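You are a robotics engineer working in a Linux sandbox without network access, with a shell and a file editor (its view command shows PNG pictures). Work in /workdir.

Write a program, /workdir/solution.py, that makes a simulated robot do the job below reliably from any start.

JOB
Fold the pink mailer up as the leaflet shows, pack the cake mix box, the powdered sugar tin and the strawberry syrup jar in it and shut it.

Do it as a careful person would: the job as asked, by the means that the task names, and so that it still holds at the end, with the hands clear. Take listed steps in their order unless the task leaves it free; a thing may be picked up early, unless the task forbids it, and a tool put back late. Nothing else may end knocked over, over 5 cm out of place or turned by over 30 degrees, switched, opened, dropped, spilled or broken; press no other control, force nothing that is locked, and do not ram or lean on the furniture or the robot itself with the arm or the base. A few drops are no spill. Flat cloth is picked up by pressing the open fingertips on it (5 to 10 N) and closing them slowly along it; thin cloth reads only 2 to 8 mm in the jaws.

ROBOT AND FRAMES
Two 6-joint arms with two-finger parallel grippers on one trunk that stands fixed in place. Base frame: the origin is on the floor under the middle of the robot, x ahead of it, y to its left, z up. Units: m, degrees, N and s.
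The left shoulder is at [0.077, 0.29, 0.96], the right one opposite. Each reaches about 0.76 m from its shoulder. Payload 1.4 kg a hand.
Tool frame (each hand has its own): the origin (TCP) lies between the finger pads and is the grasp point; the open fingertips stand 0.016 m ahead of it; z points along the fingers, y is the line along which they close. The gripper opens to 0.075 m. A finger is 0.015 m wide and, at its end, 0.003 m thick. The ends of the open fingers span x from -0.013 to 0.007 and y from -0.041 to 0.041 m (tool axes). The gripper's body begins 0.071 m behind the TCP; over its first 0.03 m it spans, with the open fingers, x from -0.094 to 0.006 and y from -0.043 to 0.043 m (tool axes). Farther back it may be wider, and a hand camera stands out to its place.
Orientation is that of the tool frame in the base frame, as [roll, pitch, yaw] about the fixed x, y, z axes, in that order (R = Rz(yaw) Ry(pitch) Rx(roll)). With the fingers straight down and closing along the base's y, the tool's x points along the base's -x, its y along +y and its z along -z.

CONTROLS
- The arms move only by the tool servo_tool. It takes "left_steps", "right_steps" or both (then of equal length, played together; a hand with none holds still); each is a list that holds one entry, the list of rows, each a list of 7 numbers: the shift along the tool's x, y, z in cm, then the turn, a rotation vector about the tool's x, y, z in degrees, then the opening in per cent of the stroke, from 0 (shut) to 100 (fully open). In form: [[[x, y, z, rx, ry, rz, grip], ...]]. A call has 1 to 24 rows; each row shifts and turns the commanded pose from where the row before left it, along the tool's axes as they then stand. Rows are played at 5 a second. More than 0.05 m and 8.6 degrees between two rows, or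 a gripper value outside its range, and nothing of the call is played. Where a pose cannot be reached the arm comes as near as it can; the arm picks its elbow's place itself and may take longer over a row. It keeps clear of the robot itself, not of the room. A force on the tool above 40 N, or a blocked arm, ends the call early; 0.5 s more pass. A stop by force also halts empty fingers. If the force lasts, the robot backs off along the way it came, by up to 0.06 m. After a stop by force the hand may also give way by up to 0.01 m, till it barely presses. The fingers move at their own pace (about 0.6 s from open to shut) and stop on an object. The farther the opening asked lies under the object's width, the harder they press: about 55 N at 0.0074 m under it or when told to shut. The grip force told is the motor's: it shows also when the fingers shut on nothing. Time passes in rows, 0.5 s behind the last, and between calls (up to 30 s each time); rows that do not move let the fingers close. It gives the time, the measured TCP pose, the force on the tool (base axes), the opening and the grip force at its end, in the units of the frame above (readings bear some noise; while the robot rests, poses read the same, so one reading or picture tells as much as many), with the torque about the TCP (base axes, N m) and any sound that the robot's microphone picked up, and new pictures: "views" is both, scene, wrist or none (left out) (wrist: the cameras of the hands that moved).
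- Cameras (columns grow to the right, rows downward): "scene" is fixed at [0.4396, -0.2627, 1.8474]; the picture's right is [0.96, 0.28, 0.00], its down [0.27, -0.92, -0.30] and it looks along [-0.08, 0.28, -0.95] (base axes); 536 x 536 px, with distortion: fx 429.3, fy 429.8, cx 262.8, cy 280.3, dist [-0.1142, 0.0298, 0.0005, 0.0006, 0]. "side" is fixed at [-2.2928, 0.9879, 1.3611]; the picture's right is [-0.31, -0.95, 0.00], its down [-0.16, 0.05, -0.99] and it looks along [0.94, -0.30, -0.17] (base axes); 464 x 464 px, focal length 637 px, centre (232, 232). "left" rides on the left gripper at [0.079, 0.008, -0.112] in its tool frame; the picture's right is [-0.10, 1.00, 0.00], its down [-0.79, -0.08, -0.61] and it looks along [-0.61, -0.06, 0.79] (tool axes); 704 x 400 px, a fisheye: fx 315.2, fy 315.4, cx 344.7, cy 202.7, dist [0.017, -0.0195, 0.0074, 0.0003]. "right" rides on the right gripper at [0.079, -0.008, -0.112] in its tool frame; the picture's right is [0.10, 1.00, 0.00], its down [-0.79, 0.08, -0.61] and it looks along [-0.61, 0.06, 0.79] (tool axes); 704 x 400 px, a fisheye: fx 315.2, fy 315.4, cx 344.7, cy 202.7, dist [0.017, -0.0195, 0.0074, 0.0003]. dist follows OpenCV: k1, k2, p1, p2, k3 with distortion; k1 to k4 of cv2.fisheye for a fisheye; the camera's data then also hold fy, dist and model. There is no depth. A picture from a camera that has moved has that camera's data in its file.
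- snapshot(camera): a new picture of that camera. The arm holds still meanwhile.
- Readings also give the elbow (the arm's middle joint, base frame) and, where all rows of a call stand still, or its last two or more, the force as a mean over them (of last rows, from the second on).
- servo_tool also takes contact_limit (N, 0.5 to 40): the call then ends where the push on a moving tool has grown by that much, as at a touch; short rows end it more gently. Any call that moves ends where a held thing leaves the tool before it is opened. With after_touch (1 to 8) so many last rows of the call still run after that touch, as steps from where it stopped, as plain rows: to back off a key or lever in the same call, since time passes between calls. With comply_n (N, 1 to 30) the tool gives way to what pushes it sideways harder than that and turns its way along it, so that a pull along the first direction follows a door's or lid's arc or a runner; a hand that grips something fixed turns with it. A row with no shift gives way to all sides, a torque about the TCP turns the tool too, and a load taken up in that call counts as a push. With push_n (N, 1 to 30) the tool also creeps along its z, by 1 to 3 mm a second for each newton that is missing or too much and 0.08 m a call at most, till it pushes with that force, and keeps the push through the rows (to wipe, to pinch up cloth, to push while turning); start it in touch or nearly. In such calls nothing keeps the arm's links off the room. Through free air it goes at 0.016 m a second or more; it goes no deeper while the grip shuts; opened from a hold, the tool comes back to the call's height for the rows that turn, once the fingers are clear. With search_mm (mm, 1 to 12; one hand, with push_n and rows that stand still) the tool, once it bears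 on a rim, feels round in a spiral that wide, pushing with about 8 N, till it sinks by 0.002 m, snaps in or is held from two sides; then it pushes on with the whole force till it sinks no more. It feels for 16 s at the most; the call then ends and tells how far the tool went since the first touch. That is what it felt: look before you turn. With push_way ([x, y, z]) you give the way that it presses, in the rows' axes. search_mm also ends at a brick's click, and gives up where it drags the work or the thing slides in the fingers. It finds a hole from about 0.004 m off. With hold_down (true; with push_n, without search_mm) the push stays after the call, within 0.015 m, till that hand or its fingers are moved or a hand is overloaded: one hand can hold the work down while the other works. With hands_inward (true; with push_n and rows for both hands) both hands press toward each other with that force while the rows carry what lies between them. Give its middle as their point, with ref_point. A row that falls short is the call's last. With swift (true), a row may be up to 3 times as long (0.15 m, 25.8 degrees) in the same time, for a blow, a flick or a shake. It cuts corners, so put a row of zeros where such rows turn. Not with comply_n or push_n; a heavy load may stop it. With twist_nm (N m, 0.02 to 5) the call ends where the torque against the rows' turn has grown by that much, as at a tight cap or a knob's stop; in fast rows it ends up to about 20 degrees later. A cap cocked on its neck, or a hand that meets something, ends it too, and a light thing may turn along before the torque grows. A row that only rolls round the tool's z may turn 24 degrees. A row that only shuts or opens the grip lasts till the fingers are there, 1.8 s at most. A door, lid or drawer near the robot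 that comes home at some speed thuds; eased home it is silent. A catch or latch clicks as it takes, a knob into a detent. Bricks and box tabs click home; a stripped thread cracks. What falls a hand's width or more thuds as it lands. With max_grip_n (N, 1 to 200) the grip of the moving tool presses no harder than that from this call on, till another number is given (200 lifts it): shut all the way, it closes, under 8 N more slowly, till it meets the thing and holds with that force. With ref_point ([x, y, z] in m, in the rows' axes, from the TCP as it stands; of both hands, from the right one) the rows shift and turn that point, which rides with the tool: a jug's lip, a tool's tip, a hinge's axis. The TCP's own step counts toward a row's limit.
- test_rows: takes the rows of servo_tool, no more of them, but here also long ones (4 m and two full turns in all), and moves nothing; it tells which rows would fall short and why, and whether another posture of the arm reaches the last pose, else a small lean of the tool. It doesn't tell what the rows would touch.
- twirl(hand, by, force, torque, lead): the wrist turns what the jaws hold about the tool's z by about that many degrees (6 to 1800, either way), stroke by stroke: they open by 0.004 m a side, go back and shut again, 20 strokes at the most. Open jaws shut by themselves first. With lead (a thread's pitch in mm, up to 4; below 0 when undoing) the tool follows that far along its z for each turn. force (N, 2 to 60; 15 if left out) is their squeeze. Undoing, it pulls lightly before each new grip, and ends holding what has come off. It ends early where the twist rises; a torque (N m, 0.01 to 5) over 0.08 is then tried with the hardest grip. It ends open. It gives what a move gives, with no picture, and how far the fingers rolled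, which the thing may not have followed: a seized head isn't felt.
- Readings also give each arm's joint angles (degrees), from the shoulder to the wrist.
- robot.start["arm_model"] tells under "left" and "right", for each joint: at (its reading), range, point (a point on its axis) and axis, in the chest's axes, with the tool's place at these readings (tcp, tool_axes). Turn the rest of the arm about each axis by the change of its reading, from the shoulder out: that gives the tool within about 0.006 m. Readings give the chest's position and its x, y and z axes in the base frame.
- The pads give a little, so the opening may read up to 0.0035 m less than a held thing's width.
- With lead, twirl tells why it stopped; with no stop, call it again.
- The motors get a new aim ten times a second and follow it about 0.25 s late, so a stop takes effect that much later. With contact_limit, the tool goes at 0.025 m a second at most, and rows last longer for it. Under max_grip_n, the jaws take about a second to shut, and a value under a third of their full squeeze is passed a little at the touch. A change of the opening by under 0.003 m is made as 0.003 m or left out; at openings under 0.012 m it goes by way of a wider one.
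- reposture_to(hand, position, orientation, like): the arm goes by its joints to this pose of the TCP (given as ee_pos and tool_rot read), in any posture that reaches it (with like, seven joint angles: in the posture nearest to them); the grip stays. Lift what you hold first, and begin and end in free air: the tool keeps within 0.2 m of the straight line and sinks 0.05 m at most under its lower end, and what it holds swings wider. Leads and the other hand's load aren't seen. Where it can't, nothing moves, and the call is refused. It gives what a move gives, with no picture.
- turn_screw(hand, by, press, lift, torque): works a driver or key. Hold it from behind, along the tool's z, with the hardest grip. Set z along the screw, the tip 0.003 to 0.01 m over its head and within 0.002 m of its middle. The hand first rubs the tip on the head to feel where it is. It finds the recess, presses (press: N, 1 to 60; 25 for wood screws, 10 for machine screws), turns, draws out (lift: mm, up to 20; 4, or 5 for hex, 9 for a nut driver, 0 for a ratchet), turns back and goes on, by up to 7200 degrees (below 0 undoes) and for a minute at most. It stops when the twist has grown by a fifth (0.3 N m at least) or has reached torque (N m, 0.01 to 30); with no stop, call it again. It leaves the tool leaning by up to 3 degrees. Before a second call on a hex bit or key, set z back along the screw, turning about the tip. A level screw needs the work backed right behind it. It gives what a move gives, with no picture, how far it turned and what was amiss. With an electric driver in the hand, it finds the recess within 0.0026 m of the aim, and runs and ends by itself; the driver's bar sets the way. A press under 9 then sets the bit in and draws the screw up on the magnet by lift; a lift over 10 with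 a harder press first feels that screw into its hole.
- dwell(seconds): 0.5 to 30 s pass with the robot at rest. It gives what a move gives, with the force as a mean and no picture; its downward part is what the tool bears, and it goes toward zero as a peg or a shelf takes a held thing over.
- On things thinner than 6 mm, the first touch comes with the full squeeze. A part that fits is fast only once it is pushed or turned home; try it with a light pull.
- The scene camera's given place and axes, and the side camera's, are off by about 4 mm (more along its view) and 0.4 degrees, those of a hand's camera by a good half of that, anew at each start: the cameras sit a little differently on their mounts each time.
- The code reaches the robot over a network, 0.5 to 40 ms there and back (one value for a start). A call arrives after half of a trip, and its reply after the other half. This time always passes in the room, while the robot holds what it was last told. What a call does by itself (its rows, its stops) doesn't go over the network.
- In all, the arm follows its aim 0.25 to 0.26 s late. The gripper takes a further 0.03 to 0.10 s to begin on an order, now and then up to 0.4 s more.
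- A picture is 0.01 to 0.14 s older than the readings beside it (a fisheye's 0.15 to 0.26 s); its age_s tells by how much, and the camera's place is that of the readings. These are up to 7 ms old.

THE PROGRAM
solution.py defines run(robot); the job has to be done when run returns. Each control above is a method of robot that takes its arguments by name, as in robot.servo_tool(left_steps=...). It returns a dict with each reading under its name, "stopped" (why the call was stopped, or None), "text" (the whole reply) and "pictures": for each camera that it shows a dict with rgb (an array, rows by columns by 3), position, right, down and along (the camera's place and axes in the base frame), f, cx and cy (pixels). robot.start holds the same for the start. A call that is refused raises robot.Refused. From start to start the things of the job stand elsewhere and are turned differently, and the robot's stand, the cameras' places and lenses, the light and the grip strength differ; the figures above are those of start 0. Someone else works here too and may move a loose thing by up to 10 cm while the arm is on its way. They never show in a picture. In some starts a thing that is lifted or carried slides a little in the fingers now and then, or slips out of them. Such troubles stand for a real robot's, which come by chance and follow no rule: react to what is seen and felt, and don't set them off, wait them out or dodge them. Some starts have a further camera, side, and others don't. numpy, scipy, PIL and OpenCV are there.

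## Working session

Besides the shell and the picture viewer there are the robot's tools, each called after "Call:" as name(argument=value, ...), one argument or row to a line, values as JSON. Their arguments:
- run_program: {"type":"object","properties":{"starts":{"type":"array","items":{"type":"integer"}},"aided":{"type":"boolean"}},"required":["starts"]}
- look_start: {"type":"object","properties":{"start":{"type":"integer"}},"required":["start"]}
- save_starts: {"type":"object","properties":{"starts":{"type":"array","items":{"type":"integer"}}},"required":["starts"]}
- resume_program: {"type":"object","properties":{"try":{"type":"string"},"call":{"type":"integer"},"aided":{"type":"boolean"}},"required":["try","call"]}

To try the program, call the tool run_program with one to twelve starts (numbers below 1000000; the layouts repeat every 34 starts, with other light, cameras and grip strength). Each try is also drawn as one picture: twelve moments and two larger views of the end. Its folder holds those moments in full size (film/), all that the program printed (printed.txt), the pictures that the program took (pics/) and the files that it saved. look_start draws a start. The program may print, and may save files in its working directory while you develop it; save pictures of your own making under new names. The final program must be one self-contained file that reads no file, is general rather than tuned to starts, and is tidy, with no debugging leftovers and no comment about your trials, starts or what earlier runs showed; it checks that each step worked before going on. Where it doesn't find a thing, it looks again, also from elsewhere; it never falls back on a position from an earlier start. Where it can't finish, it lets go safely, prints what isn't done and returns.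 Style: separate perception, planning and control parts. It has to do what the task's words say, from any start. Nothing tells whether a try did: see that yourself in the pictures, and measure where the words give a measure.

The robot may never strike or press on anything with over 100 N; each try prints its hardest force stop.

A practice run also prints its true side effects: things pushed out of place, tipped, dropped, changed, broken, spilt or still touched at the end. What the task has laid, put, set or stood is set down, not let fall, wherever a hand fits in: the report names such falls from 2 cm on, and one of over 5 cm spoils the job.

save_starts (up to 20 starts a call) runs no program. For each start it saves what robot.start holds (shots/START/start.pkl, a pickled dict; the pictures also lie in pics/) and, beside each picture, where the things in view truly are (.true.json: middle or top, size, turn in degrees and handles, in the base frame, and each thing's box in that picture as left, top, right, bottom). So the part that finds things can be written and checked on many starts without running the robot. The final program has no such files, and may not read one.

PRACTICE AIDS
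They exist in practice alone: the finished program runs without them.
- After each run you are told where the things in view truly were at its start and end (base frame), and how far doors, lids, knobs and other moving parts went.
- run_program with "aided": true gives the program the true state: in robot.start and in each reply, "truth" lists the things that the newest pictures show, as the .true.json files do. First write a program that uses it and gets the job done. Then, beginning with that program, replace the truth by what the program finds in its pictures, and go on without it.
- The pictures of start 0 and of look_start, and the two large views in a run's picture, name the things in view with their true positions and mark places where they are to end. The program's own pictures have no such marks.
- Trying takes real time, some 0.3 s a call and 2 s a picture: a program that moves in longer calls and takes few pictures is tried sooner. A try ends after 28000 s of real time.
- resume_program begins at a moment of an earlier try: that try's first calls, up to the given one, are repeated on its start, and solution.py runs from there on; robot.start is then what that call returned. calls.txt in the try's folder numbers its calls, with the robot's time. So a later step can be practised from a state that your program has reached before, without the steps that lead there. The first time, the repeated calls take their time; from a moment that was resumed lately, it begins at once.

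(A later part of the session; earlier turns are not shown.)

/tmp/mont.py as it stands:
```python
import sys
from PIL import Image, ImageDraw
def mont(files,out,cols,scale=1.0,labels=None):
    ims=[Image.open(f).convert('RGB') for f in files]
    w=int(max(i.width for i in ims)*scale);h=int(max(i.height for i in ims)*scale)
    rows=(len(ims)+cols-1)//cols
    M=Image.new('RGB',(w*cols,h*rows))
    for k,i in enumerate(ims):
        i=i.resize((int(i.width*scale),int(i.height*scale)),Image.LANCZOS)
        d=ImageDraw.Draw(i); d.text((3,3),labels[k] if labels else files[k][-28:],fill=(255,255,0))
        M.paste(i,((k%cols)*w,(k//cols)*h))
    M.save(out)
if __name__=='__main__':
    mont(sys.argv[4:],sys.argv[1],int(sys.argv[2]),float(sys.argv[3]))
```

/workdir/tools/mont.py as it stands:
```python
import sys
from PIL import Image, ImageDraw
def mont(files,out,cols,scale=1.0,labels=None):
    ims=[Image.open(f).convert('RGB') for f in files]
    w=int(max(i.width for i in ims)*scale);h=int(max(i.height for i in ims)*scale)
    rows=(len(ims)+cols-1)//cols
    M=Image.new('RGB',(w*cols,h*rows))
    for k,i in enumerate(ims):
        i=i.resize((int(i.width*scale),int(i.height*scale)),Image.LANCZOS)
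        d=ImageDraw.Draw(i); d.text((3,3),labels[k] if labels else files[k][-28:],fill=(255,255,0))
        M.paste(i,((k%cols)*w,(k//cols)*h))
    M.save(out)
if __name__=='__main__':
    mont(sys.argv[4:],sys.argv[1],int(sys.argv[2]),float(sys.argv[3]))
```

```bash
cd /workdir; head -c 2500 runs/003_start29/printed.txt; ls runs/003_start29 runs/003_start29/pics; cat runs/003_start29/calls.txt | head -8; python3 tools/mont.py v/m1.png 2 1 $(ls runs/003_start29/pics/*right.png | head -4) $(ls runs/003_start29/pics/*left.png | tail -4)
```

```text
/workdir/runs/003_start29 3.13.15 (main, Aug  5 2026, 12:25:43) [GCC 15.3.0] 2
go left [0.4  0.25 0.95] err [-0.6 -1.4  2.4] [-0.5 -1.4  2. ] [-2.6, 0.8, -0.9] real 3.03 t 2.4
t: 2.4
left_ee_pos: [0.3994, 0.2486, 0.9524]
left_tool_rot: [-179.5, 1.4, -178.0]
left_force: [-2.6, 0.8, -0.9]
left_ft_torque: [-0.09, -0.01, 0.07]
left_gripper_width: 0.075
left_grip_force: 0.0
left_joint angles: [7.3, 24.2, 0.0, 81.1, 73.2, 89.7, 9.3]
left_elbow: [0.1869, 0.2839, 1.201]
right_ee_pos: [0.1849, -0.6286, 0.9509]
right_tool_rot: [-179.2, 0.0, 179.1]
right_force: [0.1, -0.5, 0.2]
right_ft_torque: [0.0, -0.02, -0.03]
right_gripper_width: 0.075
right_grip_force: 0.0
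right_joint angles: [-62.7, 21.2, 0.0, 86.0, 72.1, 90.4, -61.7]
right_elbow: [0.1131, -0.402, 1.2061]
left joints allow a turn about the tool's z of: [130.0, -110.0]
chest position: [0.0, 0.0002, 0.96]
chest axes: [[1.0, 0.0, 0.0], [0.0, 1.0, -0.0001], [0.0, 0.0001, 1.0]]
dict_keys(['stopped', 'text', 't', 'left_ee_pos', 'left_tool_rot', 'left_force', 'left_ft_torque', 'left_gripper_width', 'left_grip_force', 'left_joint angles', 'left_elbow', 'right_ee_pos', 'right_tool_rot', 'right_force', 'right_ft_torque', 'right_gripper_width', 'right_grip_force', 'right_joint angles', 'right_elbow', "left joints allow a turn about the tool's z of", 'chest position', 'chest axes', 'truth', 'pictures'])
go left [0.4  0.25 0.95] err [-1.3  0.   1.4] [-0.4 -1.   0.9] [-1.7, 0.0, 0.2] real 0.58 t 3.1
go left [0.4  0.25 0.95] err [-1.2  0.   1.4] [-0.4 -1.   0.9] [-1.5, -0.2, -1.4] real 0.57 t 3.9
go right [ 0.4  -0.25  0.95] err [ 2.3 -1.6 -0.5] [ 0.4 -1.3  1.8] [-2.0, 0.7, -0.5] real 1.88 t 6.6
go right [ 0.4  -0.25  0.85] err [-7.5 -0.7 10. ] [0.2 1.2 0.7] [-0.5, -1.0, -0.1] real 1.36 t 7.8
go right [ 0.4  -0.25  0.85] err [-0.6  0.4  8.6] [ 0.3 -0.5  0.6] [0.0, -0.2, -0.2] real 0.65 t 8.6
go right [ 0.4   -0.25   0.851] err [-0.5  0.3  7.5] [ 0.3 -0.5  0.6] [0.1, 0.0, 1.6] real 0.55 t 9.3
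go right [ 0.4   -0.25   0.852] err [-0.6  0.3  6.5] [ 0.3 -0.5  0.6] [-2.3, -0.9, -0.3] real 0.54 t 10.0
go right [ 0.4   -0.25   0.853] err [-0.6  0.3  5.5] [ 0.3 -0.5  0.6] [-0.2, -0.5, 0.5] real 0.54 t 10.8
go right [ 0.4   -0.25   0.855] err [-0.6  0.4  3.5] [ 0.3 -0.4  0.6] [-0.9, -0.2, -0.3] real 0.54 t 11.5
go right [ 0.4  -0.25  0.86] err [-1.7  0.  -1.2] [ 0.3 -0.1  0.6] [-1.6, -0.2, -0.6] real 0.61 t 12.4
go right [ 0.4  -0.25  0.8 ] err [-4.5 -0.1  7.1] [0.2 1.2 0.6] [0.3, 0.2, 0.2] real 1.5 t 13.3
go right [ 0.4  -0.25  0.8 runs/003_start29:
calls.txt
film
film.png
pics
printed.txt
solution.py

runs/003_start29/pics:
000_left.json
000_left.png
000_right.json
000_right.png
000_scene.json
000_scene.png
000_side.json
000_side.png
001_left.json
001_left.png
001_scene.json
001_scene.png
005_right.json
005_right.png
013_right.json
013_right.png
013_scene.json
013_scene.png
014_right.json
014_right.png
016_left.json
016_left.png
017_left.json
017_left.png
018_left.json
018_left.png
020_left.json
020_left.png
1 2.4 s servo_tool
2 3.1 s servo_tool
3 3.9 s servo_tool
4 6.6 s servo_tool
5 7.8 s servo_tool
6 8.6 s servo_tool
7 9.3 s servo_tool
8 10.0 s servo_tool
```

View /workdir/v/m1.png

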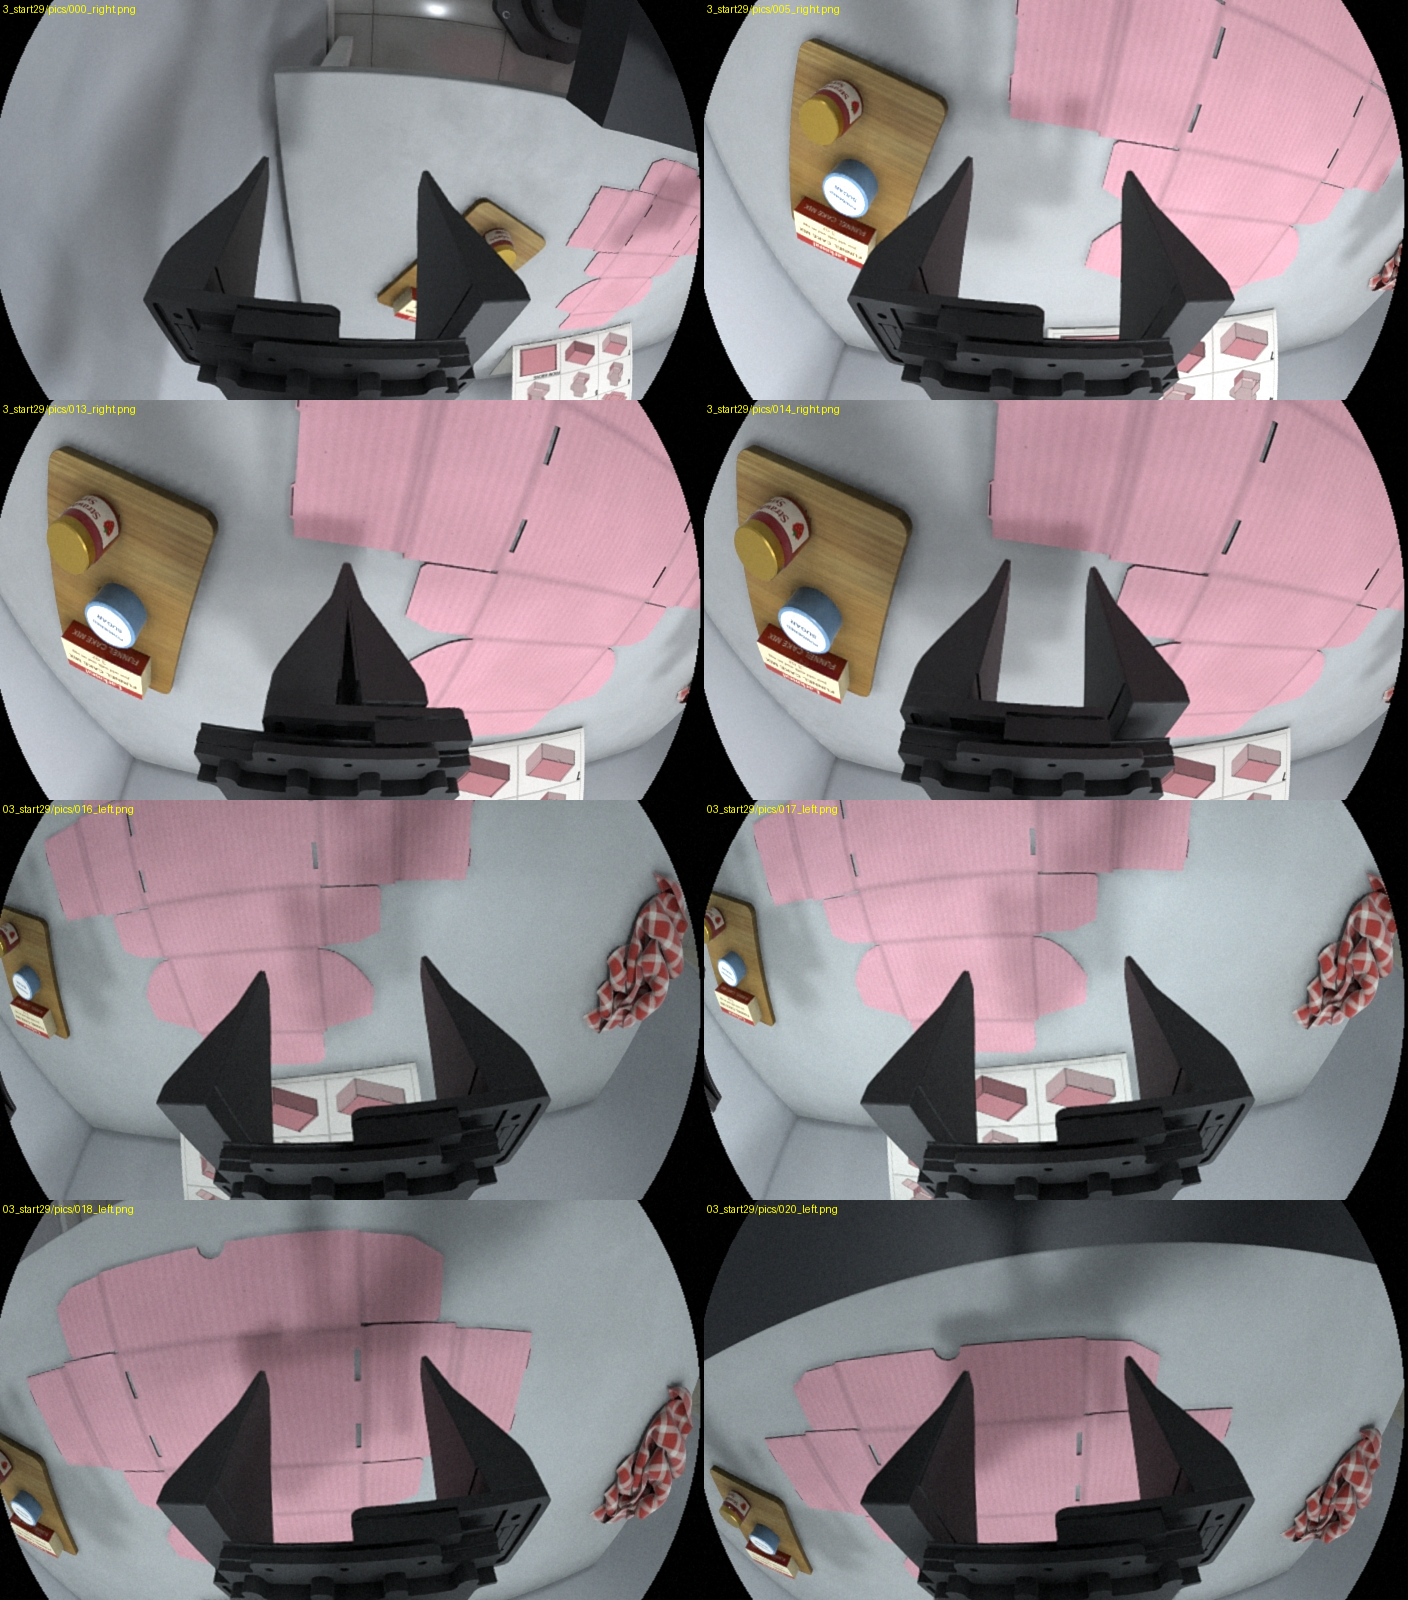

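```bash
cd /workdir; cat > tools/cam.py <<'E'
import numpy as np, json, cv2, pickle, glob
from PIL import Image
class Cam:
    def __init__(s,d):
        s.p=np.array(d['position'],float); R=np.array([d['right'],d['down'],d['along']],float).T
        u,_,vt=np.linalg.svd(R); s.R=u@vt
        s.fx=d['f']; s.fy=d.get('fy',d['f']); s.cx=d['cx']; s.cy=d['cy']; s.dist=np.array(d.get('dist',[0]*5),float); s.fish=d.get('model')=='fisheye'
        s.rgb=d.get('rgb')
    def proj(s,P):
        Q=(np.asarray(P,float)-s.p)@s.R
        if s.fish:
            r=np.hypot(Q[...,0],Q[...,1])+1e-12; t=np.arctan2(r,Q[...,2]); k=s.dist; t2=t*t
            d=t*(1+t2*(k[0]+t2*(k[1]+t2*(k[2]+t2*k[3]))))/r
            x=Q[...,0]*d; y=Q[...,1]*d
        else:
            z=np.maximum(Q[...,2],1e-3);a=Q[...,0]/z; b=Q[...,1]/z; r2=a*a+b*b; k=s.dist
            d=1+r2*(k[0]+r2*(k[1]+r2*k[4]))
            x=a*d+2*k[2]*a*b+k[3]*(r2+2*a*a); y=b*d+k[2]*(r2+2*b*b)+2*k[3]*a*b
        return np.stack([s.fx*x+s.cx,s.fy*y+s.cy],-1)
def load(png):
    d=json.load(open(png[:-4]+'.json')); d['rgb']=np.array(Image.open(png).convert('RGB')); return Cam(d)
def truth(s):
    T={}
    for f in glob.glob(f'/workdir/shots/{s}/pics/*.true.json'):
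        for t in json.load(open(f))['things']: T[t['name']]=t
    return T
def mailer_pose(T):
    L={'front wall':(0,-66.5),'back wall':(0,66.5),'right outer wall':(108.2,0),'left outer wall':(-108.2,0),'right inner wall':(188,0),'left inner wall':(-188,0),'right wall top':(181.3,0),'left wall top':(-181.3,0),'lid':(0,139.4),'right front ear':(105,-103.8),'left front ear':(-105,-103.8),'right back ear':(105,103.7),'left back ear':(-105,103.7)}
    A=[];B=[]
    for n,v in L.items():
        if 'pink mailer '+n in T: A.append(np.array(v)/1000);B.append(T['pink mailer '+n]['pivot'][:2])
    A=np.array(A);B=np.array(B);a=A-A.mean(0);b=B-B.mean(0)
    th=np.arctan2((a[:,0]*b[:,1]-a[:,1]*b[:,0]).sum(),(a*b).sum()); R=np.array([[np.cos(th),-np.sin(th)],[np.sin(th),np.cos(th)]])
    return B.mean(0)-R@A.mean(0),th
E
cat > /tmp/a.py <<'E'
import sys; sys.path.insert(0,'/workdir/tools')
from cam import *
xs=np.arange(-300,300,0.5); ys=np.arange(370,-170,-0.5)
X,Y=np.meshgrid(xs,ys)
acc=[]
for s in range(34):
    c=load(f'shots/{s}/pics/000_scene.png'); p,th=mailer_pose(truth(s))
    P=np.stack([p[0]+(X*np.cos(th)-Y*np.sin(th))/1000,p[1]+(X*np.sin(th)+Y*np.cos(th))/1000,0*X+0.742],-1)
    uv=c.proj(P).astype(np.float32); im=cv2.remap(c.rgb,uv[...,0],uv[...,1],cv2.INTER_CUBIC)
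    acc.append(im)
def pink(im):
    f=im.astype(np.float32)+5; return np.clip((np.log(f[...,0]/f[...,1])),-.1,.5)
ref=np.median([pink(a) for a in acc],0).astype(np.float32)
for it in range(2):
    al=[]
    for a in acc:
        W=np.eye(2,3,dtype=np.float32); m=(a.mean(2)>70).astype(np.uint8)
        try: _,W=cv2.findTransformECC(cv2.resize(ref,None,fx=.25,fy=.25),cv2.resize(pink(a),None,fx=.25,fy=.25),W,cv2.MOTION_EUCLIDEAN,(3,50,1e-5),cv2.resize(m,None,fx=.25,fy=.25),5)
        except Exception as e: pass
        W[:,2]*=4
        al.append(cv2.warpAffine(a,W,a.shape[1::-1],flags=cv2.INTER_LINEAR|cv2.WARP_INVERSE_MAP))
    ref=np.median([pink(a) for a in al],0).astype(np.float32)
im=np.median(al,0).astype(np.uint8).copy()
for v in range(-300,301,20):
    cv2.line(im,(int((v+300)*2),0),(int((v+300)*2),8),(255,255,0),1); cv2.putText(im,str(v),(int((v+300)*2)-12,20),0,.3,(255,255,0))
for v in range(-160,371,20):
    cv2.line(im,(0,int((370-v)*2)),(8,int((370-v)*2)),(255,255,0),1); cv2.putText(im,str(v),(10,int((370-v)*2)+3),0,.3,(255,255,0))
Image.fromarray(im).save('v/blank.png')
m=(ref>(np.median(ref[700:800,500:700])+np.median(ref[950:1050,50:150]))/2).astype(np.uint8)
cs,_=cv2.findContours(m,cv2.RETR_EXTERNAL,cv2.CHAIN_APPROX_NONE); c=max(cs,key=len)
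c=cv2.approxPolyDP(c,2,True)[:,0]
print([(float(xs[a]),float(ys[b])) for a,b in c])
E
python3 /tmp/a.py
```

```text
[(-77.0, 336.0), (-83.0, 331.5), (-88.5, 322.0), (-89.0, 279.5), (-90.5, 274.0), (-95.5, 266.5), (-102.0, 262.5), (-153.5, 244.5), (-157.5, 240.5), (-158.0, 203.0), (-156.5, 197.0), (-146.5, 181.0), (-128.0, 160.5), (-118.0, 153.0), (-103.5, 146.0), (-102.0, 143.5), (-106.5, 140.0), (-140.5, 137.5), (-163.0, 125.0), (-165.0, 121.5), (-165.0, 81.0), (-163.0, 74.0), (-164.0, 71.5), (-178.5, 70.0), (-185.0, 66.0), (-241.5, 64.5), (-255.0, 62.5), (-259.5, 45.5), (-258.5, 30.5), (-256.0, 24.5), (-256.0, -14.0), (-258.5, -21.0), (-258.5, -32.0), (-254.0, -55.0), (-249.0, -56.5), (-239.5, -55.5), (-227.5, -58.0), (-214.5, -57.5), (-184.0, -60.0), (-177.5, -63.5), (-164.5, -65.0), (-163.0, -66.5), (-164.5, -73.0), (-164.5, -103.0), (-161.5, -115.0), (-153.5, -120.5), (-153.0, -119.5), (-147.0, -121.5), (-147.5, -123.0), (-146.0, -124.5), (-142.5, -124.5), (-143.0, -126.0), (-141.0, -128.0), (-138.5, -126.5), (-131.5, -130.5), (-108.5, -132.5), (-95.0, -135.5), (-14.0, -136.5), (-9.0, -135.0), (-2.5, -127.5), (3.5, -126.0), (7.5, -127.5), (14.5, -135.0), (17.5, -136.0), (87.0, -136.5), (138.5, -132.0), (152.0, -128.0), (164.0, -121.5), (168.5, -117.0), (170.0, -105.0), (169.0, -97.0), (170.5, -92.0), (170.0, -76.5), (167.5, -69.0), (169.0, -66.0), (182.5, -64.5), (189.0, -60.5), (255.5, -57.5), (260.0, -55.5), (264.0, -34.5), (264.0, -25.0), (261.5, -19.0), (261.0, -12.0), (262.5, -1.0), (262.0, 22.5), (265.0, 31.0), (264.5, 47.0), (261.5, 54.0), (261.5, 59.0), (259.0, 62.5), (255.0, 63.5), (197.5, 65.5), (186.0, 67.5), (181.0, 70.5), (171.5, 71.0), (169.0, 73.5), (171.0, 86.0), (171.0, 118.0), (169.0, 124.5), (146.0, 137.0), (114.0, 139.5), (108.0, 143.0), (110.0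, 146.5), (120.5, 151.0), (135.5, 162.0), (148.5, 176.0), (161.0, 193.5), (164.0, 199.5), (165.0, 207.0), (165.0, 234.0), (164.0, 240.5), (162.0, 243.5), (124.0, 257.5), (114.5, 259.5), (104.5, 263.5), (95.5, 277.0), (95.0, 319.5), (93.0, 326.0), (87.5, 333.0), (81.5, 337.0), (47.0, 339.0), (-60.0, 339.0)]
```

View /workdir/v/blank.png

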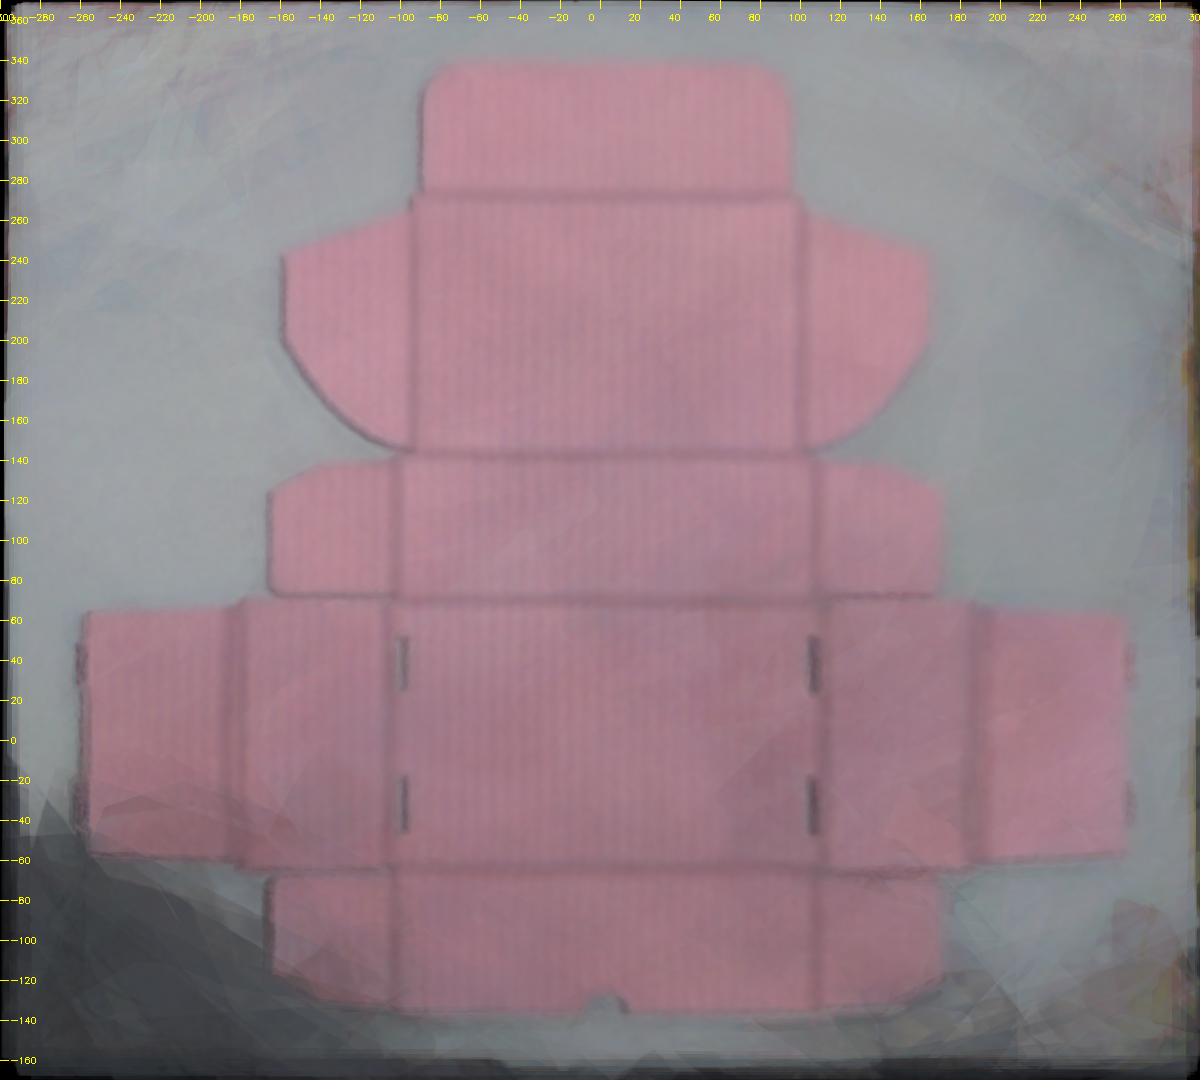

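```bash
cd /workdir; cat > /tmp/k.py <<'E'
import pickle, numpy as np
from scipy.spatial.transform import Rotation as Rot
np.set_printoptions(precision=4,suppress=True,linewidth=150)
for s in (0,29):
  st=pickle.load(open(f'shots/{s}/start.pkl','rb'))
  for h in ('left','right'):
    m=st['arm_model'][h]
    P=np.array(m['point']);A=np.array(m['axis']);t=np.array(m['tcp']);T=np.array(m['tool_axes']).T
    tgt=[0,0,0,90,0,90,0]
    for j in range(7):
        if j==2: continue
        R=Rot.from_rotvec(A[j]/np.linalg.norm(A[j])*np.radians(tgt[j]-m['at'][j])).as_matrix()
        P[j+1:]=(P[j+1:]-P[j])@R.T+P[j];A[j+1:]=A[j+1:]@R.T;t=R@(t-P[j])+P[j];T=R@T
    print(h);print(np.c_[P,A]);print(t,T.T.ravel())
E
python3 /tmp/k.py | head -20; python3 /tmp/k.py | tail -9
```

```text
left
[[ 0.06    0.3    -0.0409  0.      0.     -1.    ]
 [ 0.08    0.3     0.     -0.      1.      0.    ]
 [ 0.08    0.3     0.      0.      0.      0.    ]
 [ 0.0801  0.3     0.2641 -0.      1.      0.    ]
 [ 0.325   0.3     0.324  -0.      1.      0.    ]
 [ 0.399   0.3     0.3635 -0.     -0.      1.    ]
 [ 0.4343  0.3     0.324  -1.     -0.      0.    ]]
[0.5653 0.3    0.28  ] [ 0.      0.     -1.     -0.0001  1.     -0.      1.      0.     -0.    ]
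right
[[ 0.06   -0.3    -0.0409  0.      0.      1.    ]
 [ 0.08   -0.3     0.      0.0001  1.      0.    ]
 [ 0.08   -0.3     0.      0.      0.      0.    ]
 [ 0.08   -0.3     0.264   0.0001  1.      0.    ]
 [ 0.325  -0.3     0.324   0.0001  1.      0.    ]
 [ 0.3991 -0.3001  0.3636 -0.0002  0.0001 -1.    ]
 [ 0.4343 -0.3001  0.324   1.     -0.     -0.0002]]
[ 0.5654 -0.3     0.28  ] [-0.0002  0.     -1.      0.0001  1.     -0.0001  1.     -0.     -0.0002]
left
[[ 0.06    0.3    -0.0409  0.      0.     -1.    ]
right
[[ 0.06   -0.3    -0.0409  0.      0.      1.    ]
 [ 0.08   -0.3     0.      0.0001  1.      0.    ]
 [ 0.08   -0.3     0.      0.      0.      0.    ]
 [ 0.08   -0.3     0.264   0.0001  1.     -0.    ]
 [ 0.3249 -0.3     0.3239  0.0001  1.     -0.    ]
 [ 0.3989 -0.3     0.3635  0.0002 -0.     -1.    ]
 [ 0.4342 -0.3     0.324   1.     -0.0001  0.0002]]
[ 0.5652 -0.3001  0.28  ] [ 0.0001 -0.0001 -1.      0.0001  1.     -0.0001  1.     -0.0001  0.0002]
```

```bash
cd /workdir; mkdir -p dev; cat > dev/kin.py <<'E'
import numpy as np
from scipy.spatial.transform import Rotation as Rot
def rx(a): c,s=np.cos(a),np.sin(a); return np.array([[1,0,0],[0,c,-s],[0,s,c]])
def ry(a): c,s=np.cos(a),np.sin(a); return np.array([[c,0,s],[0,1,0],[-s,0,c]])
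def rz(a): c,s=np.cos(a),np.sin(a); return np.array([[c,-s,0],[s,c,0],[0,0,1]])
def rv(v): return Rot.from_rotvec(v).as_matrix()
def logR(R): return Rot.from_matrix(R).as_rotvec()
def T_(R=None,p=(0,0,0)):
    T=np.eye(4); T[:3,3]=p
    if R is not None: T[:3,:3]=R
    return T
def inv(T): return T_(T[:3,:3].T,-T[:3,:3].T@T[:3,3])
def ap(T,P): return np.asarray(P,float)@T[:3,:3].T+T[:3,3]
TOOL=np.array([[0,0,1.],[0,1,0],[-1,0,0]])
TCPW=np.array([0.044,0,0.1663])
SIDE={'left':1,'right':-1}
UP,FORE,FA,WR=0.264,np.hypot(.245,.06),np.arctan2(.06,.245),0.074
def q_of(h,r):
    a=np.radians(r); s=SIDE[h]
    return np.array([-s*a[0],a[1],a[3]-np.pi/2,a[4],s*(a[5]-np.pi/2),-s*a[6]])
def reading_of(h,q):
    s=SIDE[h]; d=np.degrees(q)
    return [-s*d[0],d[1],0,d[2]+90,d[3],s*d[4]+90,-s*d[5]]
LO=np.radians([-148,-88,-88,-88,-88,-118]);HI=np.radians([148,118,85,88,88,118])
def chain(h,q):
    b=np.array([0.06,0.3*SIDE[h],0.96]); R=rz(q[0]); s=b+R@[0.02,0,0]
    R=R@ry(q[1]); e=s+R@[0,0,UP]; R=R@ry(q[2]); w=e+R@[.245,0,.06]
    R=R@ry(q[3]); c=w+R@[WR,0,0]; R=R@rz(q[4])@rx(q[5])@TOOL
    return s,e,w,c,T_(R,c+R@TCPW)
def fk(h,q): return chain(h,q)[-1]
def ik(h,T):
    R=T[:3,:3]; c=T[:3,3]-R@TCPW-[0.06,0.3*SIDE[h],0.96]
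    q0=np.arctan2(c[1],c[0]); M=rz(-q0)@R@TOOL.T
    q4=np.arcsin(np.clip(M[1,0],-1,1)); pit=np.arctan2(-M[2,0],M[0,0]); q5=np.arctan2(-M[1,2],M[1,1])
    x=np.hypot(c[0],c[1])-0.02-WR*np.cos(pit); z=c[2]+WR*np.sin(pit); d=np.hypot(x,z)
    ce=(d*d-UP*UP-FORE*FORE)/(2*UP*FORE)
    be=np.arccos(np.clip(ce,-1,1))
    q1=np.arctan2(x,z)-np.arctan2(FORE*np.sin(be),UP+FORE*np.cos(be)); q2=be-np.pi/2+FA
    q=np.array([q0,q1,q2,pit-q1-q2,q4,q5])
    return q, min((q-LO).min(),(HI-q).min(),(UP+FORE-d)*6)
def jac(h,q):
    T=fk(h,q); J=np.zeros((6,6))
    for j in range(6):
        d=q.copy(); d[j]+=1e-5; U=fk(h,d); J[:3,j]=(U[:3,3]-T[:3,3])/1e-5; J[3:,j]=logR(U[:3,:3]@T[:3,:3].T)/1e-5
    return J
def pose_of(r,h): return T_(Rot.from_euler('xyz',r[h+'_tool_rot'],degrees=True).as_matrix(),r[h+'_ee_pos'])
DOWN=np.diag([-1.,1,-1])
def lerp(A,B,t): return T_(A[:3,:3]@rv(logR(A[:3,:3].T@B[:3,:3])*t),A[:3,3]*(1-t)+B[:3,3]*t)
def dist(A,B): return np.linalg.norm(A[:3,3]-B[:3,3]),np.linalg.norm(logR(A[:3,:3].T@B[:3,:3]))
def row(A,B,g):
    D=inv(A)@B; return [float(v) for v in np.r_[D[:3,3]*100,np.degrees(logR(D[:3,:3])),g]]
E
cat > solution.py <<'E'
import sys,pickle; sys.path.insert(0,'/workdir/dev')
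from kin import *
np.set_printoptions(precision=1,suppress=True,linewidth=150)
def run(robot):
    s=robot.start; H=('left','right')
    cmd={h:pose_of(s,h) for h in H}; log=[]
    rng=np.random.default_rng(1)
    def go(tg,g=0,step=.04,hold=0,**k):
        n=int(np.ceil(max(max(dist(cmd[h],T)[0]/step,dist(cmd[h],T)[1]/(step*3.5)) for h,T in tg.items())+1e-6))
        rows={h+'_steps':[[row(lerp(cmd[h],T,i/n),lerp(cmd[h],T,(i+1)/n),g) for i in range(n)]+[[0]*6+[g]]*hold] for h,T in tg.items()}
        r=robot.servo_tool(**rows,**k); cmd.update(tg)
        if r['stopped'] or 'short' in r['text']: print(r['text'])
        log.append(dict(cmd=dict(cmd),r=r,step=step,hold=hold)); return r
    M=T_(rz(np.radians(-95)),[.373,-.021,.74])
    for it in range(16):
        tg={}
        for h in H:
            while True:
                p=np.array([rng.uniform(.3,.5),SIDE[h]*rng.uniform(.12,.25),rng.uniform(.79,.87)])
                R=rz(-SIDE[h]*rng.uniform(-.2,1.2))@ry(rng.uniform(-.5,.1))@rx(-SIDE[h]*rng.uniform(-.2,.3))@DOWN
                T=T_(R,p)
                if ik(h,T)[1]>.15: break
            tg[h]=T
        go(tg,step=.04 if it%2 else .02); go(tg,hold=2,views='wrist')
        for k in range(2):
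            t2={h:fk(h,ik(h,tg[h])[0]+rng.choice([-1,1],6)*np.radians(rng.uniform(1,3,6))*[1,.6,.6,1.5,1.5,1.5]) for h in H}
            go(t2,step=.01,hold=1)
    pickle.dump(log,open('log.pkl','wb'))
E
```

```text
(no output)
```

Call:
run_program(
  starts=[29,63],
)

```text
start 29: the program crashed; ended at 0 s after 1 calls; force stops 0; side effects: none; picture: runs/004_start29/film.png
truly, at the start (base frame, m): pink mailer middle [0.373, -0.021, 0.741], turned -95.0 degrees; cake mix box middle [0.547, -0.507, 0.766], turned -116.0 degrees; pink mailer inside top [0.377, -0.021, 0.743], turned -95.0 degrees; powdered sugar tin middle [0.475, -0.45, 0.766], turned -131.0 degrees; strawberry syrup jar middle [0.388, -0.436, 0.773], turned -119.0 degrees; pink mailer front wall middle [0.271, -0.012, 0.741], turned to 0.0 degrees (shut 90.0, open 0.0); pink mailer right front ear middle [0.261, -0.147, 0.741], turned to -0.0 degrees (shut 90.0, open 0.0); pink mailer right outer wall middle [0.361, -0.166, 0.741], turned to 0.0 degrees (shut 90.0, open 0.0); pink mailer left front ear middle [0.283, 0.122, 0.741], turned to -0.0 degrees (shut 90.0, open 0.0); pink mailer right wall top middle [0.358, -0.205, 0.741], turned to 0.0 degrees (shut 90.0, open 0.0); pink mailer left outer wall middle [0.385, 0.123, 0.741], turned to 0.0 degrees (shut 90.0, open 0.0); pink mailer back wall middle [0.476, -0.03, 0.741], turned to -0.0 degrees (shut 90.0, open 0.0); pink mailer right inner wall middle [0.355, -0.244, 0.741], turned to 0.0 degrees (shut 90.0, open 0.0); pink mailer right back ear middle [0.463, -0.164, 0.741], turned to 0.0 degrees (shut 90.0, open 0.0); pink mailer left wall top middle [0.389, 0.163, 0.741], turned to 0.0 degrees (shut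 90.0, open 0.0); pink mailer left back ear middle [0.486, 0.105, 0.741], turned to 0.0 degrees (shut 90.0, open 0.0)
truly, at the end (base frame, m): pink mailer middle [0.373, -0.021, 0.741], turned -95.0 degrees; cake mix box middle [0.547, -0.507, 0.766], turned -116.0 degrees; pink mailer inside top [0.377, -0.021, 0.743], turned -95.0 degrees; powdered sugar tin middle [0.475, -0.45, 0.766], turned -131.0 degrees; strawberry syrup jar middle [0.388, -0.436, 0.773], turned -119.0 degrees; pink mailer front wall middle [0.271, -0.012, 0.741], turned to 0.0 degrees (shut 90.0, open 0.0); pink mailer right front ear middle [0.261, -0.147, 0.741], turned to -0.0 degrees (shut 90.0, open 0.0); pink mailer right outer wall middle [0.361, -0.166, 0.741], turned to 0.0 degrees (shut 90.0, open 0.0); pink mailer left front ear middle [0.283, 0.122, 0.741], turned to -0.0 degrees (shut 90.0, open 0.0); pink mailer right wall top middle [0.358, -0.205, 0.741], turned to 0.0 degrees (shut 90.0, open 0.0); pink mailer left outer wall middle [0.385, 0.123, 0.741], turned to 0.0 degrees (shut 90.0, open 0.0); pink mailer back wall middle [0.476, -0.03, 0.741], turned to -0.0 degrees (shut 90.0, open 0.0); pink mailer right inner wall middle [0.355, -0.244, 0.741], turned to 0.0 degrees (shut 90.0, open 0.0); pink mailer right back ear middle [0.463, -0.164, 0.741], turned to 0.0 degrees (shut 90.0, open 0.0); pink mailer left wall top middle [0.389, 0.163, 0.741], turned to 0.0 degrees (shut 90.0, open 0.0); pink mailer left back ear middle [0.486, 0.105, 0.741], turned to 0.0 degrees (shut 90.0, open 0.0)
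truly, parts that move: pink mailer front wall turns from 90 (shut) to 0 (open) degrees: 0 at the start, 0 to 0 on the way, 0 at the end; pink mailer right front ear turns from 90 (shut) to 0 (open) degrees: -0 at the start, -0 to -0 on the way, -0 at the end; pink mailer right outer wall turns from 90 (shut) to 0 (open) degrees: 0 at the start, 0 to 0 on the way, 0 at the end; pink mailer left front ear turns from 90 (shut) to 0 (open) degrees: -0 at the start, -0 to -0 on the way, -0 at the end; pink mailer right wall top turns from 90 (shut) to 0 (open) degrees: 0 at the start, 0 to 0 on the way, 0 at the end; pink mailer left outer wall turns from 90 (shut) to 0 (open) degrees: 0 at the start, 0 to 0 on the way, 0 at the end; pink mailer back wall turns from 90 (shut) to 0 (open) degrees: -0 at the start, -0 to -0 on the way, -0 at the end; pink mailer right inner wall turns from 90 (shut) to 0 (open) degrees: 0 at the start, 0 to 0 on the way, 0 at the end
Traceback (most recent call last):
  File "solution.py", line 24, in run
    go(tg,step=.04 if it%2 else .02); go(tg,hold=2,views='wrist')
    ~~^^^^^^^^^^^^^^^^^^^^^^^^^^^^^^
  File "solution.py", line 11, in go
    r=robot.servo_tool(**rows,**k); cmd.update(tg)
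Refused: the rows must be a list of 1 to 24 entries

start 63: the program ran to its end; ended at 112 s after 64 calls; force stops 0; side effects: none; picture: runs/004_start63/film.png
truly, at the start (base frame, m): pink mailer middle [0.373, -0.021, 0.741], turned -95.0 degrees; cake mix box middle [0.547, -0.507, 0.766], turned -116.0 degrees; pink mailer inside top [0.377, -0.021, 0.743], turned -95.0 degrees; powdered sugar tin middle [0.475, -0.45, 0.766], turned -131.0 degrees; strawberry syrup jar middle [0.388, -0.436, 0.773], turned -119.0 degrees; pink mailer front wall middle [0.271, -0.012, 0.741], turned to 0.0 degrees (shut 90.0, open 0.0); pink mailer left front ear middle [0.283, 0.122, 0.741], turned to -0.0 degrees (shut 90.0, open 0.0); pink mailer right front ear middle [0.261, -0.147, 0.741], turned to -0.0 degrees (shut 90.0, open 0.0); pink mailer right inner wall middle [0.355, -0.244, 0.741], turned to 0.0 degrees (shut 90.0, open 0.0); small goods board middle [0.472, -0.466, 0.746], turned -119.0 degrees; pink mailer left outer wall middle [0.385, 0.123, 0.741], turned to 0.0 degrees (shut 90.0, open 0.0); pink mailer right outer wall middle [0.361, -0.166, 0.741], turned to 0.0 degrees (shut 90.0, open 0.0); pink mailer left wall top middle [0.389, 0.163, 0.741], turned to 0.0 degrees (shut 90.0, open 0.0); pink mailer back wall middle [0.476, -0.03, 0.741], turned to -0.0 degrees (shut 90.0, open 0.0); pink mailer right wall top middle [0.358, -0.205, 0.741], turned to 0.0 degrees (shut 90.0, open 0.0); pink mailer left inner wall middle [0.392, 0.202, 0.741], turned to 0.0 degrees (shut 90.0, open 0.0)
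truly, at the end (base frame, m): pink mailer middle [0.373, -0.021, 0.741], turned -95.0 degrees; cake mix box middle [0.547, -0.507, 0.766], turned -116.0 degrees; pink mailer inside top [0.377, -0.021, 0.743], turned -95.0 degrees; powdered sugar tin middle [0.475, -0.45, 0.766], turned -131.0 degrees; strawberry syrup jar middle [0.388, -0.436, 0.773], turned -119.0 degrees; pink mailer right front ear middle [0.261, -0.147, 0.741], turned to -0.0 degrees (shut 90.0, open 0.0); pink mailer left inner wall middle [0.392, 0.202, 0.741], turned to 0.0 degrees (shut 90.0, open 0.0); pink mailer right outer wall middle [0.361, -0.166, 0.741], turned to 0.0 degrees (shut 90.0, open 0.0); pink mailer left wall top middle [0.389, 0.163, 0.741], turned to 0.0 degrees (shut 90.0, open 0.0); pink mailer right wall top middle [0.358, -0.205, 0.741], turned to 0.0 degrees (shut 90.0, open 0.0); pink mailer left outer wall middle [0.385, 0.123, 0.741], turned to 0.0 degrees (shut 90.0, open 0.0); pink mailer right inner wall middle [0.355, -0.244, 0.741], turned to 0.0 degrees (shut 90.0, open 0.0); pink mailer left front ear middle [0.283, 0.122, 0.741], turned to -0.0 degrees (shut 90.0, open 0.0); pink mailer front wall middle [0.271, -0.012, 0.741], turned to 0.0 degrees (shut 90.0, open 0.0); pink mailer left back ear middle [0.486, 0.105, 0.741], turned to 0.0 degrees (shut 90.0, open 0.0); pink mailer right back ear middle [0.463, -0.164, 0.741], turned to 0.0 degrees (shut 90.0, open 0.0)
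truly, parts that move: pink mailer front wall turns from 90 (shut) to 0 (open) degrees: 0 at the start, 0 to 0 on the way, 0 at the end; pink mailer left front ear turns from 90 (shut) to 0 (open) degrees: -0 at the start, -0 to -0 on the way, -0 at the end; pink mailer right front ear turns from 90 (shut) to 0 (open) degrees: -0 at the start, -0 to -0 on the way, -0 at the end; pink mailer right inner wall turns from 90 (shut) to 0 (open) degrees: 0 at the start, 0 to 0 on the way, 0 at the end; pink mailer left outer wall turns from 90 (shut) to 0 (open) degrees: 0 at the start, 0 to 0 on the way, 0 at the end; pink mailer right outer wall turns from 90 (shut) to 0 (open) degrees: 0 at the start, 0 to 0 on the way, 0 at the end; pink mailer left wall top turns from 90 (shut) to 0 (open) degrees: 0 at the start, 0 to 0 on the way, 0 at the end; pink mailer back wall turns from 90 (shut) to 0 (open) degrees: -0 at the start, -0 to -0 on the way, -0 at the end
```

```bash
cd /workdir; cat > /tmp/a.py <<'E'
import sys,pickle; sys.path.insert(0,'/workdir/dev')
from kin import *
np.set_printoptions(precision=2,suppress=True,linewidth=170)
L=pickle.load(open('runs/004_start63/log.pkl','rb'))
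for h in ('left','right'):
    E=[];D=[];K=[];F=[]
    for i in range(1,len(L)):
        qc=ik(h,L[i]['cmd'][h])[0]; qm=ik(h,pose_of(L[i]['r'],h))[0]; qp=ik(h,pose_of(L[i-1]['r'],h))[0]
        qj=q_of(h,L[i]['r'][h+'_joint angles'])
        E.append(np.degrees(qc-qm)); D.append(np.degrees(qm-qp)); K.append(i%4); F.append(np.degrees(qj-qm))
        if i<13 and h=='right': print(i%4,E[-1],D[-1],L[i]['r'][h+'_force'])
    E,D,K=map(np.array,(E,D,K)); print(h,'fk',np.abs(F).max(0))
    for j in range(6):
        m=(K>=2)&(np.abs(D[:,j])>.2); p=m&(D[:,j]>0); n=m&(D[:,j]<0)
        print(j,'pos %.2f %.2f neg %.2f %.2f'%(E[p,j].mean(),E[p,j].std(),E[n,j].mean(),E[n,j].std()),p.sum(),n.sum(),'settled abs %.2f'%np.abs(E[K==1,j]).mean())
E
python3 /tmp/a.py
```

```text
left fk [0.11 0.12 0.11 0.17 0.11 0.13]
0 pos 0.36 0.11 neg -0.39 0.11 15 16 settled abs 0.33
1 pos 1.12 0.28 neg -1.36 0.19 7 8 settled abs 1.20
2 pos 0.46 0.17 neg -1.11 0.19 7 13 settled abs 0.78
3 pos 0.87 0.20 neg -0.67 0.21 13 15 settled abs 0.62
4 pos 0.98 0.09 neg -0.86 0.13 12 19 settled abs 0.74
5 pos 0.72 0.22 neg -0.69 0.35 12 19 settled abs 0.74
1 [ 0.18  1.16 -1.04 -0.62  0.68  0.84] [ 0.06 -0.05  0.   -0.06 -0.07  0.46] [-3.1, -0.7, -0.2]
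2 [-0.4  -0.34 -0.67 -1.01 -0.85  0.71] [-2.34  0.03 -1.62 -1.94 -0.46  4.53] [-0.6, -0.4, -0.9]
3 [ 0.14  0.21 -1.    1.31  0.82  0.04] [ 0.2   0.01 -0.03  3.04  3.34  0.02] [-0.2, -0.2, 0.2]
0 [ 0.32 -1.5   0.62 -0.68 -1.29 -1.61] [ 21.79 -14.57  23.16  -0.74  -2.19 -49.2 ] [1.0, 1.0, -0.9]
1 [ 0.31 -1.41  0.44 -0.43 -0.98 -0.52] [ 0.01 -0.09  0.18 -0.25 -0.31 -1.09] [1.0, 1.8, -0.2]
2 [ 0.4  -0.27  0.53 -0.66 -1.03 -0.82] [ 2.7  -0.03  1.21 -1.34 -3.47 -3.95] [1.4, 0.4, -0.3]
3 [-0.17 -1.43 -1.13 -0.47  0.68  0.46] [-4.6  -0.77 -0.72 -0.13  4.1   0.21] [0.5, 0.4, -1.3]
0 [-0.3   1.36 -1.12 -0.89 -1.05  1.33] [-15.69   8.83 -16.45  -3.53  -7.62  25.37] [-2.2, -1.0, -0.8]
1 [-0.29  1.38 -1.14 -0.83 -0.95  0.75] [-0.01 -0.02  0.03 -0.06 -0.09  0.58] [-2.6, -0.1, -0.3]
2 [-0.24 -0.3  -1.04  0.8   0.59 -0.75] [-2.22  0.07 -1.58  0.97  1.3  -1.1 ] [-0.1, -0.3, -1.3]
3 [ 0.25  1.29  0.85  0.64 -1.01  0.82] [ 4.06  1.22  0.28  0.53 -3.38  2.93] [0.2, -0.9, 1.2]
0 [-0.33  1.4  -1.61 -0.21  2.03 -2.36] [ -5.92   4.24   2.85  -9.5   28.76 -43.16] [-2.0, -0.7, 0.3]
right fk [0.09 0.11 0.15 0.13 0.1  0.12]
0 pos 0.36 0.08 neg -0.39 0.10 16 12 settled abs 0.33
1 pos 1.02 0.33 neg -1.25 0.19 8 8 settled abs 1.06
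2 pos 0.69 0.17 neg -0.82 0.39 7 11 settled abs 0.87
3 pos 0.72 0.30 neg -1.02 0.22 11 17 settled abs 0.57
4 pos 0.85 0.19 neg -0.97 0.15 18 12 settled abs 0.82
5 pos 0.82 0.15 neg -0.70 0.13 14 13 settled abs 0.78
```

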